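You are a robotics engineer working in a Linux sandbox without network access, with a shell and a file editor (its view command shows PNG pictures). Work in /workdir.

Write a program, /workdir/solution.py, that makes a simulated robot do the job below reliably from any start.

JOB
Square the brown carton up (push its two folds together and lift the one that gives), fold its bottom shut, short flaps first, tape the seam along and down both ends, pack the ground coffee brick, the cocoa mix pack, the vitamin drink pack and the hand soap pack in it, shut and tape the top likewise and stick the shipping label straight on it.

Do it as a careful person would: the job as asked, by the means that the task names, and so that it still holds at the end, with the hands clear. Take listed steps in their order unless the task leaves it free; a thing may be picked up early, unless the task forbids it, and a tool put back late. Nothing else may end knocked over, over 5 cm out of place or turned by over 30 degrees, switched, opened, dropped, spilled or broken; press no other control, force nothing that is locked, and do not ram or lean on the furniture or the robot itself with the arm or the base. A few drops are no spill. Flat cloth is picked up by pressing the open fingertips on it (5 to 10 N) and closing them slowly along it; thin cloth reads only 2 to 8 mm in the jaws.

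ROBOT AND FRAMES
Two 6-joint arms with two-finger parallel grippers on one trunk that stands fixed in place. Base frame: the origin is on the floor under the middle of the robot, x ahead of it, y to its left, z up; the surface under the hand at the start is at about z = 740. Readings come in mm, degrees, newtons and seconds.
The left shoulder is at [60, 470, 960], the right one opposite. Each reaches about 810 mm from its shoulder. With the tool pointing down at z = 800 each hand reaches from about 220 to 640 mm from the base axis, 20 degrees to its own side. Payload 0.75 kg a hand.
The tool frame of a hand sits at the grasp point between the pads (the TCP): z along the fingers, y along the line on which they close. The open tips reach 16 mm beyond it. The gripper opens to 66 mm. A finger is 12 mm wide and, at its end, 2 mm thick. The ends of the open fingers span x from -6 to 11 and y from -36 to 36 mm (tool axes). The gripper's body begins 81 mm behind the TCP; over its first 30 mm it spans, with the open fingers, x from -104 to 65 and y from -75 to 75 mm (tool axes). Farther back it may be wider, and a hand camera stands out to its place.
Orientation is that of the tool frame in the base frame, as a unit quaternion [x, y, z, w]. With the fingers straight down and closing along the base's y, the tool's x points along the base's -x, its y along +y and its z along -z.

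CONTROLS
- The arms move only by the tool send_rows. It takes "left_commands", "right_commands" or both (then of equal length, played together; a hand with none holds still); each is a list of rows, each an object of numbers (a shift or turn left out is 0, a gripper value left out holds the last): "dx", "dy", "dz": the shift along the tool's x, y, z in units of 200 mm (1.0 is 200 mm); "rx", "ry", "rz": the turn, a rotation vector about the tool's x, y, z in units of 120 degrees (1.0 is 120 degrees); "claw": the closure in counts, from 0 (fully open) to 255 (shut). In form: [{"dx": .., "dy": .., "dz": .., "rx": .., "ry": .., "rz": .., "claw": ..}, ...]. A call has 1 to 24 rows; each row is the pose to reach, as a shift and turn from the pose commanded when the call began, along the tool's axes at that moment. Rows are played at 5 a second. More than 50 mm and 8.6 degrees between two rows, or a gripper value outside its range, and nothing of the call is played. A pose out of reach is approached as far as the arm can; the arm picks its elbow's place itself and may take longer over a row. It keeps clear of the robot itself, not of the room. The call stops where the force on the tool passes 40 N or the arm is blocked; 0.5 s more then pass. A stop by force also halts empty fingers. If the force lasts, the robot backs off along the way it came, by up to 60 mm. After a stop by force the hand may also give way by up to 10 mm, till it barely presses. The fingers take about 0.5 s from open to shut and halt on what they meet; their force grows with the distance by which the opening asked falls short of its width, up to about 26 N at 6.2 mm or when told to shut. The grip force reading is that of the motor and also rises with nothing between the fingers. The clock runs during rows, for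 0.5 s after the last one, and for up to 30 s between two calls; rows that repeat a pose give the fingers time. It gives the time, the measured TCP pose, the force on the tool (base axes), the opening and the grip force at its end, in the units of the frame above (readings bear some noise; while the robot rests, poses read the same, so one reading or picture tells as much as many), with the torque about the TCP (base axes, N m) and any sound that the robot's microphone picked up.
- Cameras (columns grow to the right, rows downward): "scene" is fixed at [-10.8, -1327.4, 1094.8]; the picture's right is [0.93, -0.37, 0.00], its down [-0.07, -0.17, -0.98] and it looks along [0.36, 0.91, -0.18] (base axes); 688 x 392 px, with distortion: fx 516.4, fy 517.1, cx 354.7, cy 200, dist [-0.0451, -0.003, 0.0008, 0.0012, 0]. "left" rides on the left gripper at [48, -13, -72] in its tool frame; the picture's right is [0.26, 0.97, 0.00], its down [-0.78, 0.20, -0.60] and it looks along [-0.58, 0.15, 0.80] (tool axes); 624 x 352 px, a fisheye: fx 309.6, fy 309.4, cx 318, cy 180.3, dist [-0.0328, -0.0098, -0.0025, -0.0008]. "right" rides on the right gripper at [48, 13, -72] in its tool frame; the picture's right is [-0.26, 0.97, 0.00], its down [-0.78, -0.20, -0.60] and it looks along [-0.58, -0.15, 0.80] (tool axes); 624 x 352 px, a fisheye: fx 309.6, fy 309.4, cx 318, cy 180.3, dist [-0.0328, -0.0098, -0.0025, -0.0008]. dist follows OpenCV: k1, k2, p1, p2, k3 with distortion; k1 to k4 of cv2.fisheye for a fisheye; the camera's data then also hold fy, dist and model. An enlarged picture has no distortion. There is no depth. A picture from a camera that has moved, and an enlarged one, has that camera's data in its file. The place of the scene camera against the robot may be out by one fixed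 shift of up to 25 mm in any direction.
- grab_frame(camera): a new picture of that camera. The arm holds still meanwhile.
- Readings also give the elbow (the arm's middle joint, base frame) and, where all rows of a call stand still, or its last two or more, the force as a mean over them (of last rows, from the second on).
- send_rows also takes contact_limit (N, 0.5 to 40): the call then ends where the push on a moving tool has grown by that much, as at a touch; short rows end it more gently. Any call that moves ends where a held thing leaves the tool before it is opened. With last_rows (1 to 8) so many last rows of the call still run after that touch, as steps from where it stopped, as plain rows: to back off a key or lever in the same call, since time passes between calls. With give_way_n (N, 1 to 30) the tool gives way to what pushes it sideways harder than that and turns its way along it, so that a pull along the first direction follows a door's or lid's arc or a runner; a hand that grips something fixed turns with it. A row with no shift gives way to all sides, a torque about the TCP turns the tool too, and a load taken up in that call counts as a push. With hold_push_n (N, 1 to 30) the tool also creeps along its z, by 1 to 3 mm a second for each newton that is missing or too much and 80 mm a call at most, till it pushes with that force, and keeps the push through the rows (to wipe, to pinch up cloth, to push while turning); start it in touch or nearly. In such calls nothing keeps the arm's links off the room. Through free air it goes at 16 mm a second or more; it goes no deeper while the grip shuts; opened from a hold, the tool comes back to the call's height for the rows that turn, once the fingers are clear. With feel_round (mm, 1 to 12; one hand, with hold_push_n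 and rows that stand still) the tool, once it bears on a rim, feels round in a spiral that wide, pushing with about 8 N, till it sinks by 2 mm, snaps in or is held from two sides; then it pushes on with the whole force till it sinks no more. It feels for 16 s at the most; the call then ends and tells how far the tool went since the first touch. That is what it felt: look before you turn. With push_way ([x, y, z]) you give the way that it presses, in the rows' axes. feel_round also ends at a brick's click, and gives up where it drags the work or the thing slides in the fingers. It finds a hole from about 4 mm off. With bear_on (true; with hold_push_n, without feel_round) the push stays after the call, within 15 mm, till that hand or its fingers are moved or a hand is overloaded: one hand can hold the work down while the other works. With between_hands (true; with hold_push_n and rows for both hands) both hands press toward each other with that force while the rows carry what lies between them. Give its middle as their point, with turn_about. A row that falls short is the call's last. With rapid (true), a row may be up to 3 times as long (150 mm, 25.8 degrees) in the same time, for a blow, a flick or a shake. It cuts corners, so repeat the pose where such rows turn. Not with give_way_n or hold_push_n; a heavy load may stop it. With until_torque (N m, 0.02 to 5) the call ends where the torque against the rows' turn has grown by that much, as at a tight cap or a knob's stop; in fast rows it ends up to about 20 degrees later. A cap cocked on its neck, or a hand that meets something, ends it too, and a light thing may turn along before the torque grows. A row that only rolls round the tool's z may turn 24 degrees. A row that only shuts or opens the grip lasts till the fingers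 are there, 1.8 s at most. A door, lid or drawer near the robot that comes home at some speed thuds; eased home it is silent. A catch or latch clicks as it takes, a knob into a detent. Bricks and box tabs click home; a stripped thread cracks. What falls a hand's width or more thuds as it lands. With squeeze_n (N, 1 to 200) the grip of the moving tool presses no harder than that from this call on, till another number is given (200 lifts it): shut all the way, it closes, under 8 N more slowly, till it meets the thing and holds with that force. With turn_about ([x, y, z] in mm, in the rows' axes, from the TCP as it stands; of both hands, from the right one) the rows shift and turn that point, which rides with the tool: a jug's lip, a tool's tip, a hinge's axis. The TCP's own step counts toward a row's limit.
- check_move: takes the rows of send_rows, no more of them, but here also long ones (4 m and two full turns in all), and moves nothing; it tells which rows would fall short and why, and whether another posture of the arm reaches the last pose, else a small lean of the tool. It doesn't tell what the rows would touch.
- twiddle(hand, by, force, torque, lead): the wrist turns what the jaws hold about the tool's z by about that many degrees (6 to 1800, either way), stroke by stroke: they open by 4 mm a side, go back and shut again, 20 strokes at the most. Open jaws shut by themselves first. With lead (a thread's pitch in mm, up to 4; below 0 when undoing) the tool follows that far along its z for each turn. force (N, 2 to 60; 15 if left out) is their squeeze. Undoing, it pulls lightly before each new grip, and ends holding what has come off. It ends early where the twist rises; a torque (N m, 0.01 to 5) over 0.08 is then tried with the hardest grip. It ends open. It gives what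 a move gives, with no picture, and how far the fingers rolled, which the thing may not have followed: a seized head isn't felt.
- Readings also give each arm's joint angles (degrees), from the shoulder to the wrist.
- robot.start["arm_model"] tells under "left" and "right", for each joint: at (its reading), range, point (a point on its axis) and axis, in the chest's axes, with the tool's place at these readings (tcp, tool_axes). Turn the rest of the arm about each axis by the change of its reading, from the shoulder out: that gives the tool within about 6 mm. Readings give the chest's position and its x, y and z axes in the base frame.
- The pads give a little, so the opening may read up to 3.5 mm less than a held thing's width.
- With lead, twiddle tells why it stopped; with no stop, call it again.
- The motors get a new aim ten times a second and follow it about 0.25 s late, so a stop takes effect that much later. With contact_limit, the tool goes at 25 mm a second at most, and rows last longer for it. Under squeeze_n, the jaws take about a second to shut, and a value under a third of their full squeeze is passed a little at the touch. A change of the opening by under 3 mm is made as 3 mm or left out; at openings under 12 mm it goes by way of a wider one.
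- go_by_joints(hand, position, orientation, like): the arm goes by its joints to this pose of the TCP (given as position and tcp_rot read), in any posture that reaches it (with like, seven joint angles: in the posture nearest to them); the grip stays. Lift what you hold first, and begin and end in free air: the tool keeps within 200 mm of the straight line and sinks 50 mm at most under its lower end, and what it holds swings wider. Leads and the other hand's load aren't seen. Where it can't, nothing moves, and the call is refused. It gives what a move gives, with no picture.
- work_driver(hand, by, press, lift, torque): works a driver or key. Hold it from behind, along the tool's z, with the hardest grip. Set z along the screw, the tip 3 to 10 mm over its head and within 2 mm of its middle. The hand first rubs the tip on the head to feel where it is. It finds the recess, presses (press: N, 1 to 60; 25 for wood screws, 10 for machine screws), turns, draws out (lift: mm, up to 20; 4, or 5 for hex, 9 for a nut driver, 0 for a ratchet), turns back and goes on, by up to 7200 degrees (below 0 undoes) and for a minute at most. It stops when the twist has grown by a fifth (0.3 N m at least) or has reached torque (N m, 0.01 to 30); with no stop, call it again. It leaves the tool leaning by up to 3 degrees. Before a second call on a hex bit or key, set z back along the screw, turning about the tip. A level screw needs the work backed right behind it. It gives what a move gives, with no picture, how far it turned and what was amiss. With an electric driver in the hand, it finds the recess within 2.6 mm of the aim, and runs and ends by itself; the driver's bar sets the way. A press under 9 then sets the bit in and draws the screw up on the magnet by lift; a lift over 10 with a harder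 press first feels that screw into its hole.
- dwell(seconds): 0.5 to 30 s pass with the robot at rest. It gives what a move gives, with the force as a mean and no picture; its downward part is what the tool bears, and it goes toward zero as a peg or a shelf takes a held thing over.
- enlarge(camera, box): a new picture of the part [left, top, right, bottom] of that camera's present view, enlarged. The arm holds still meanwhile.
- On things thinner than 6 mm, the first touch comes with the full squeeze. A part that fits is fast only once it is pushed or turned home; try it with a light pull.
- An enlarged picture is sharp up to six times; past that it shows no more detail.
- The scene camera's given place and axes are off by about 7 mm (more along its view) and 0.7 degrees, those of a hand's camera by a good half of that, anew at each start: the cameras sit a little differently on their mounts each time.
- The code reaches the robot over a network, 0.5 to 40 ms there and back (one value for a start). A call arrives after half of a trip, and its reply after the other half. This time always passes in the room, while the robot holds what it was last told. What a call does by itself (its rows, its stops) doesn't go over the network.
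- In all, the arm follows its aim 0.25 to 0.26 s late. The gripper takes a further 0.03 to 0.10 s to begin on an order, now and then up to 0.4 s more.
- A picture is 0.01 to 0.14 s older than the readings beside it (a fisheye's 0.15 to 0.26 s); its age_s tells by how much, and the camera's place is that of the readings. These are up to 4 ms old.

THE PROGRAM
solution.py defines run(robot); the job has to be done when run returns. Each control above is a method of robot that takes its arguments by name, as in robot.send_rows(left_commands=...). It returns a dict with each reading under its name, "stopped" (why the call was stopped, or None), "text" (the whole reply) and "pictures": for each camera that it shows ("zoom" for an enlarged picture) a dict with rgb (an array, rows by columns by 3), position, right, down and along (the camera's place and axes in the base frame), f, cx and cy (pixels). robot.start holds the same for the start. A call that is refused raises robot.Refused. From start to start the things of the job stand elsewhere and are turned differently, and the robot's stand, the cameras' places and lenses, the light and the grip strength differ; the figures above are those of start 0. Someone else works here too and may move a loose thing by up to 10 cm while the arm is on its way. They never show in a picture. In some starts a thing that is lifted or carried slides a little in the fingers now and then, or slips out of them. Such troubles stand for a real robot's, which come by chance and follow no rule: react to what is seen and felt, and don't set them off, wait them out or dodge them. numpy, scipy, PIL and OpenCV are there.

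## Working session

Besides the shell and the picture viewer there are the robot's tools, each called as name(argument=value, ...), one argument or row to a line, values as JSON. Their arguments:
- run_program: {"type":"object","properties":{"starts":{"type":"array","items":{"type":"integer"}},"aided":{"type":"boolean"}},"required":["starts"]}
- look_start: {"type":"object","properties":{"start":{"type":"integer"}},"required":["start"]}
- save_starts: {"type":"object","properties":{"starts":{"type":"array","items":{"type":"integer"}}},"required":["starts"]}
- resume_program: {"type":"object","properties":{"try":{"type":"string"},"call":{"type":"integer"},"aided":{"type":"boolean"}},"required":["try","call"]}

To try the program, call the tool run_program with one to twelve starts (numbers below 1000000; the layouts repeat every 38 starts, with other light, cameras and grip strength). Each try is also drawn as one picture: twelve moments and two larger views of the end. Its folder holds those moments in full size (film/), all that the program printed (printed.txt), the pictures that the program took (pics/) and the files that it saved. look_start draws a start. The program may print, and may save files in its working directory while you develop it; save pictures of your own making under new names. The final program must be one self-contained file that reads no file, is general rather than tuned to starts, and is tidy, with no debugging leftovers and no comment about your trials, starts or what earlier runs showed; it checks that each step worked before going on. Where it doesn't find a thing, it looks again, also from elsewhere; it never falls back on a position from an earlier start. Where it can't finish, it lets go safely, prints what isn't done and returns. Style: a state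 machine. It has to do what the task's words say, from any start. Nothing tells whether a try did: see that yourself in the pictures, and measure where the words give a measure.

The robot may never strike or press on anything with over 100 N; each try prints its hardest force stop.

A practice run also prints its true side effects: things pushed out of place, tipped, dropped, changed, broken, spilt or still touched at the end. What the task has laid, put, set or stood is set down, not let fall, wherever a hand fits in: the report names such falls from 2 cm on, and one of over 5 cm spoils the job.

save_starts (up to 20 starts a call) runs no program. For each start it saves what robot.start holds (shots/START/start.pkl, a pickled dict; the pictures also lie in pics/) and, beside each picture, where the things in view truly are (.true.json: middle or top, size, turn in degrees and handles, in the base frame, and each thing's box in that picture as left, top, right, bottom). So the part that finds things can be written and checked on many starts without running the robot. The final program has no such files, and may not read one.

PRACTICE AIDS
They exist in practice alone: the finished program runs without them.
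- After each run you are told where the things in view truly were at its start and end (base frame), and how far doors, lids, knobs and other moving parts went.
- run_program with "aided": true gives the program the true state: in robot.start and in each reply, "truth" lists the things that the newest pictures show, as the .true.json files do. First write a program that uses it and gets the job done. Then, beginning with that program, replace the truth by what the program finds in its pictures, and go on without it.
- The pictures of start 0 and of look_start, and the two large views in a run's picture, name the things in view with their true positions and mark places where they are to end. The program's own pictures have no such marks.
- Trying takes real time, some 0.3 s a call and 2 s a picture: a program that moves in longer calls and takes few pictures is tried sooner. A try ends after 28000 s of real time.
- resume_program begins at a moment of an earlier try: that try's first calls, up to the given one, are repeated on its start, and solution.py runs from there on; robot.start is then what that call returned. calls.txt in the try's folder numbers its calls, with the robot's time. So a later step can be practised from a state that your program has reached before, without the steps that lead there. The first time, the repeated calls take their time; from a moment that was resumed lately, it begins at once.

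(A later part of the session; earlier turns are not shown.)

```bash
cd /workdir; ls; ls src dev an
```

```text
an
dev
dry.py
pics
runs
sh.sh
sheet.py
shots
showtrue.py
solution.py
src
start0
an:
cal1.pkl
cal1.py
cal2.py
cal3.py
design.py
layouts.py
sag.pkl
sag.py
t1.py
tables.py
turn1.py

dev:
__pycache__
cal18.pkl
cam.py
exp.py
fitcam.py
kin.py
lib.py
steps.py

src:
a_geometry.py
```

```bash
cd /workdir; cat src/a_geometry.py; cat solution.py
```

```text
"""Squares a flat carton, tapes its bottom, packs it, tapes its top and labels it.

The job is a state machine (class Job, at the end). Before it come the geometry, the model of the
things, the arms' motion and the measurements that are made in the hand cameras' pictures.
Lengths are in mm, angles in degrees and forces in N; a pose is a 4 x 4 matrix in the base frame.
"""
import math

import cv2
import numpy as np
from scipy.ndimage import map_coordinates
from scipy.spatial.transform import Rotation

X, Y, Z = np.eye(3)
LEFT, RIGHT = "left", "right"
SIDES = (LEFT, RIGHT)
SIGN = {LEFT: 1, RIGHT: -1}
TABLE = 740.0


class Trouble(Exception):
    """A step did not go as planned."""


# ---------------------------------------------------------------------------------------------
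# Geometry
# ---------------------------------------------------------------------------------------------

def vec(*values):
    return np.array(values, float)


def norm(v):
    return float(np.linalg.norm(v))


def unit(v):
    return np.asarray(v, float) / norm(v)


def sincos(angle):
    return math.sin(math.radians(angle)), math.cos(math.radians(angle))


def wrap(angle, period=360):
    return (angle + period / 2) % period - period / 2


def rot(axis, angle):
    x, y, z = unit(axis)
    s, c = sincos(angle)
    k = 1 - c
    return np.array([[c + x * x * k, x * y * k - z * s, x * z * k + y * s],
                     [x * y * k + z * s, c + y * y * k, y * z * k - x * s],
                     [x * z * k - y * s, y * z * k + x * s, c + z * z * k]])


def turn_vector(R):
    return np.degrees(Rotation.from_matrix(R).as_rotvec())


def turn_matrix(v):
    return rot(v, norm(v)) if norm(v) > 1e-9 else np.eye(3)


def pose(place=(0, 0, 0), R=None):
    M = np.eye(4)
    M[:3, 3] = place
    if R is not None:
        M[:3, :3] = R
    return M


def flat_pose(x, y, yaw, z=TABLE):
    return pose((x, y, z), rot(Z, yaw))


def yaw_of(M):
    return math.degrees(math.atan2(M[1, 0], M[0, 0]))


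def inv(M):
    return pose(-M[:3, :3].T @ M[:3, 3], M[:3, :3].T)


def at(M, points):
    return np.asarray(points, float) @ M[:3, :3].T + M[:3, 3]


def shift(M, by):
    return pose(M[:3, 3] + by, M[:3, :3])


def backed(M, distance):
    """The tool pose M drawn back along the fingers."""
    return shift(M, -distance * M[:3, 2])


def about(M, point, axis, angle):
    R = rot(axis, angle)
    return pose(point + R @ (M[:3, 3] - point), R @ M[:3, :3])


def aim(z, x):
    """The orientation with this z axis whose x axis is nearest to x."""
    z = unit(z)
    x = unit(x - z * (x @ z))
    return np.column_stack([x, np.cross(z, x), z])


def leant(toward, angle, x):
    """Fingers down, with the hand's body leant toward a level direction."""
    s, c = sincos(angle)
    return aim(-s * unit(toward) - c * Z, x)


def placed(point, R, tool_point):
    """The tool pose with orientation R that puts a point of the tool at the given place."""
    return pose(point - R @ tool_point, R)


def gap_between(A, B):
    cosine = (np.trace(A[:3, :3].T @ B[:3, :3]) - 1) / 2
    return norm(A[:3, 3] - B[:3, 3]), math.degrees(math.acos(min(1.0, max(-1.0, cosine))))


def between(A, B, shares):
    turn = turn_vector(A[:3, :3].T @ B[:3, :3])
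    return [pose(A[:3, 3] + (B[:3, 3] - A[:3, 3]) * t, A[:3, :3] @ turn_matrix(turn * t)) for t in shares]


def box(M, x, y, z):
    """A box that spans the given ranges in frame M, as (pose of its middle, half sizes)."""
    ranges = np.array([x, y, z], float)
    return M @ pose(ranges.mean(1)), np.abs(ranges[:, 1] - ranges[:, 0]) / 2


def rod(a, b, radius):
    """A square bar from a to b."""
    R = aim(b - a, X if abs(unit(b - a)[0]) < 0.8 else Y)
    return box(pose(a, R), (-radius, radius), (-radius, radius), (0, norm(b - a)))


def skin(boxes, step=20):
    """Points all over the surface of the boxes."""
    points = []
    for M, half in boxes:
        axes = [np.linspace(-1, 1, max(2, int(math.ceil(2 * h / step)) + 1)) for h in half]
        grid = np.stack(np.meshgrid(*axes), -1).reshape(-1, 3)
        points.append(at(M, grid[np.abs(grid).max(1) > 0.999] * half))
    return np.concatenate(points)


def clearance(points, boxes):
    """The least distance from the points to the boxes, below zero where one is inside."""
    least = 1e4
    for M, half in boxes:
        d = np.abs((points - M[:3, 3]) @ M[:3, :3]) - half
        deepest = d.max(1)
        near = deepest < least
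        if near.any():
            least = min(least, (np.linalg.norm(np.maximum(d[near], 0), axis=1) + np.minimum(deepest[near], 0)).min())
    return least


def hidden(eye, points, boxes, slack=1.0):
    """Which points have a box between them and the eye."""
    way = points - eye
    end = 1 - slack / np.linalg.norm(way, axis=1)
    blocked = np.zeros(len(points), bool)
    for M, half in boxes:
        start = (eye - M[:3, 3]) @ M[:3, :3]
        along = way @ M[:3, :3]
        along = np.where(np.abs(along) < 1e-9, 1e-9, along)
        a, b = (-half - start) / along, (half - start) / along
        enter, leave = np.minimum(a, b).max(1), np.maximum(a, b).min(1)
        blocked |= (enter < leave) & (leave > 0) & (enter < end)
    return blocked


# ---------------------------------------------------------------------------------------------
# Kinematics
# ---------------------------------------------------------------------------------------------

SHOULDER = {LEFT: vec(60, 470, 960), RIGHT: vec(60, -470, 960)}
UPPER_ARM, FOREARM, WRIST_TO_TCP = vec(60, 0, 300), 300.0, 200.0
JOINT_RANGE = np.array([[-175, 175], [-104, 70], [2, 178], [-175, 175], [-105, 126], [-175, 175]], float)
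TOOL_AXES = np.array([[0, 0, 1], [0, 1, 0], [-1, 0, 0]], float)
TIP = vec(2.5, 0, 16)


def links(side, q):
    """The tool's pose, and a point on each joint's axis with that axis."""
    s = -SIGN[side]
    R0 = rot(Z, s * q[0])
    elbow = SHOULDER[side] + R0 @ rot(Y, q[1]) @ UPPER_ARM
    R2 = R0 @ rot(Y, q[1] + q[2] - 90)
    wrist = elbow + FOREARM * R2[:, 0]
    R3 = R2 @ rot(X, s * q[3])
    R5 = R3 @ rot(Y, q[4]) @ rot(X, s * q[5])
    points = np.array([SHOULDER[side], SHOULDER[side], elbow, wrist, wrist, wrist])
    axes = np.array([s * Z, R0[:, 1], R0[:, 1], s * R2[:, 0], R3[:, 1], s * R5[:, 0]])
    return pose(wrist + WRIST_TO_TCP * R5[:, 0], R5 @ TOOL_AXES), points, axes


def forward(side, q):
    return links(side, q)[0]


def jacobian(side, q):
    """The tool's shift (mm) and turn (rad) for one rad at each joint."""
    tool, points, axes = links(side, q)
    return np.vstack([np.cross(axes, tool[:3, 3] - points).T, axes.T])


def inverse(side, M):
    """The two sets of joint angles for a tool pose; none if it is out of reach."""
    s = -SIGN[side]
    w = M[:3, 3] - WRIST_TO_TCP * M[:3, 2] - SHOULDER[side]
    upper, d = norm(UPPER_ARM), norm(w)
    if not 30 < d < upper + FOREARM - 0.1:
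        return []
    bend = math.degrees(math.atan2(UPPER_ARM[0], UPPER_ARM[2]))
    q0 = math.degrees(math.atan2(w[1], w[0]))
    q1 = 90 - bend - math.degrees(math.asin(w[2] / d) + math.acos((upper**2 + d**2 - FOREARM**2) / (2 * upper * d)))
    q2 = 180 + bend - math.degrees(math.acos((upper**2 + FOREARM**2 - d**2) / (2 * upper * FOREARM)))
    R = (rot(Z, q0) @ rot(Y, q1 + q2 - 90)).T @ M[:3, :3] @ TOOL_AXES.T
    q3 = math.degrees(math.atan2(R[1, 0], -R[2, 0]))
    q4 = math.degrees(math.acos(min(1.0, max(-1.0, R[0, 0]))))
    q5 = math.degrees(math.atan2(R[0, 1], R[0, 2]))
    return [vec(s * q0, q1, q2, s * q3, q4, s * q5), vec(s * q0, q1, q2, s * wrap(q3 + 180), -q4, s * wrap(q5 + 180))]


def joint_margin(q):
    return float(np.minimum(q - JOINT_RANGE[:, 0], JOINT_RANGE[:, 1] - q).min())


def reach(side, M):
    """How far the wrist is from the shoulder."""
    return norm(M[:3, 3] - WRIST_TO_TCP * M[:3, 2] - SHOULDER[side])


def nominal_mount(side):
    s = SIGN[side]
    return pose((48, -13 * s, -72), aim(vec(-0.58, 0.15 * s, 0.8), vec(0.26 * s, 0.97, 0)))


def finger_boxes(M, opening, spare=0.0):
    sections = (((16, 0), (-6, 11), 7), ((0, -20), (-12, 15), 15), ((-20, -40), (-17, 20), 28),
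                ((-40, -81), (-22, 24), 35))
    return [box(M, (x[0] - spare, x[1] + spare), (s * (opening / 2 - spare), s * (opening / 2 + thick + spare)),
                (z[0] + spare, z[1])) for s in (-1, 1) for z, x, thick in sections]


def hand_boxes(M, opening):
    return finger_boxes(M, opening) + [
        box(M, (-30, 30), (-75, 75), (-81, -108)),      # rail
        box(M, (-104, -30), (-23, 23), (-81, -138)),    # housing
        box(M, (30, 65), (-26, 26), (-62, -111)),       # camera
        box(M, (-38, 38), (-38, 38), (-108, -225))]     # wrist
import sys
sys.path.insert(0,'/workdir/dev')
def run(robot):
    import exp, contextlib, traceback
    with open('out.txt','w') as f, contextlib.redirect_stdout(f):
        try: exp.run(robot)
        except Exception: print(traceback.format_exc()[-900:])
```

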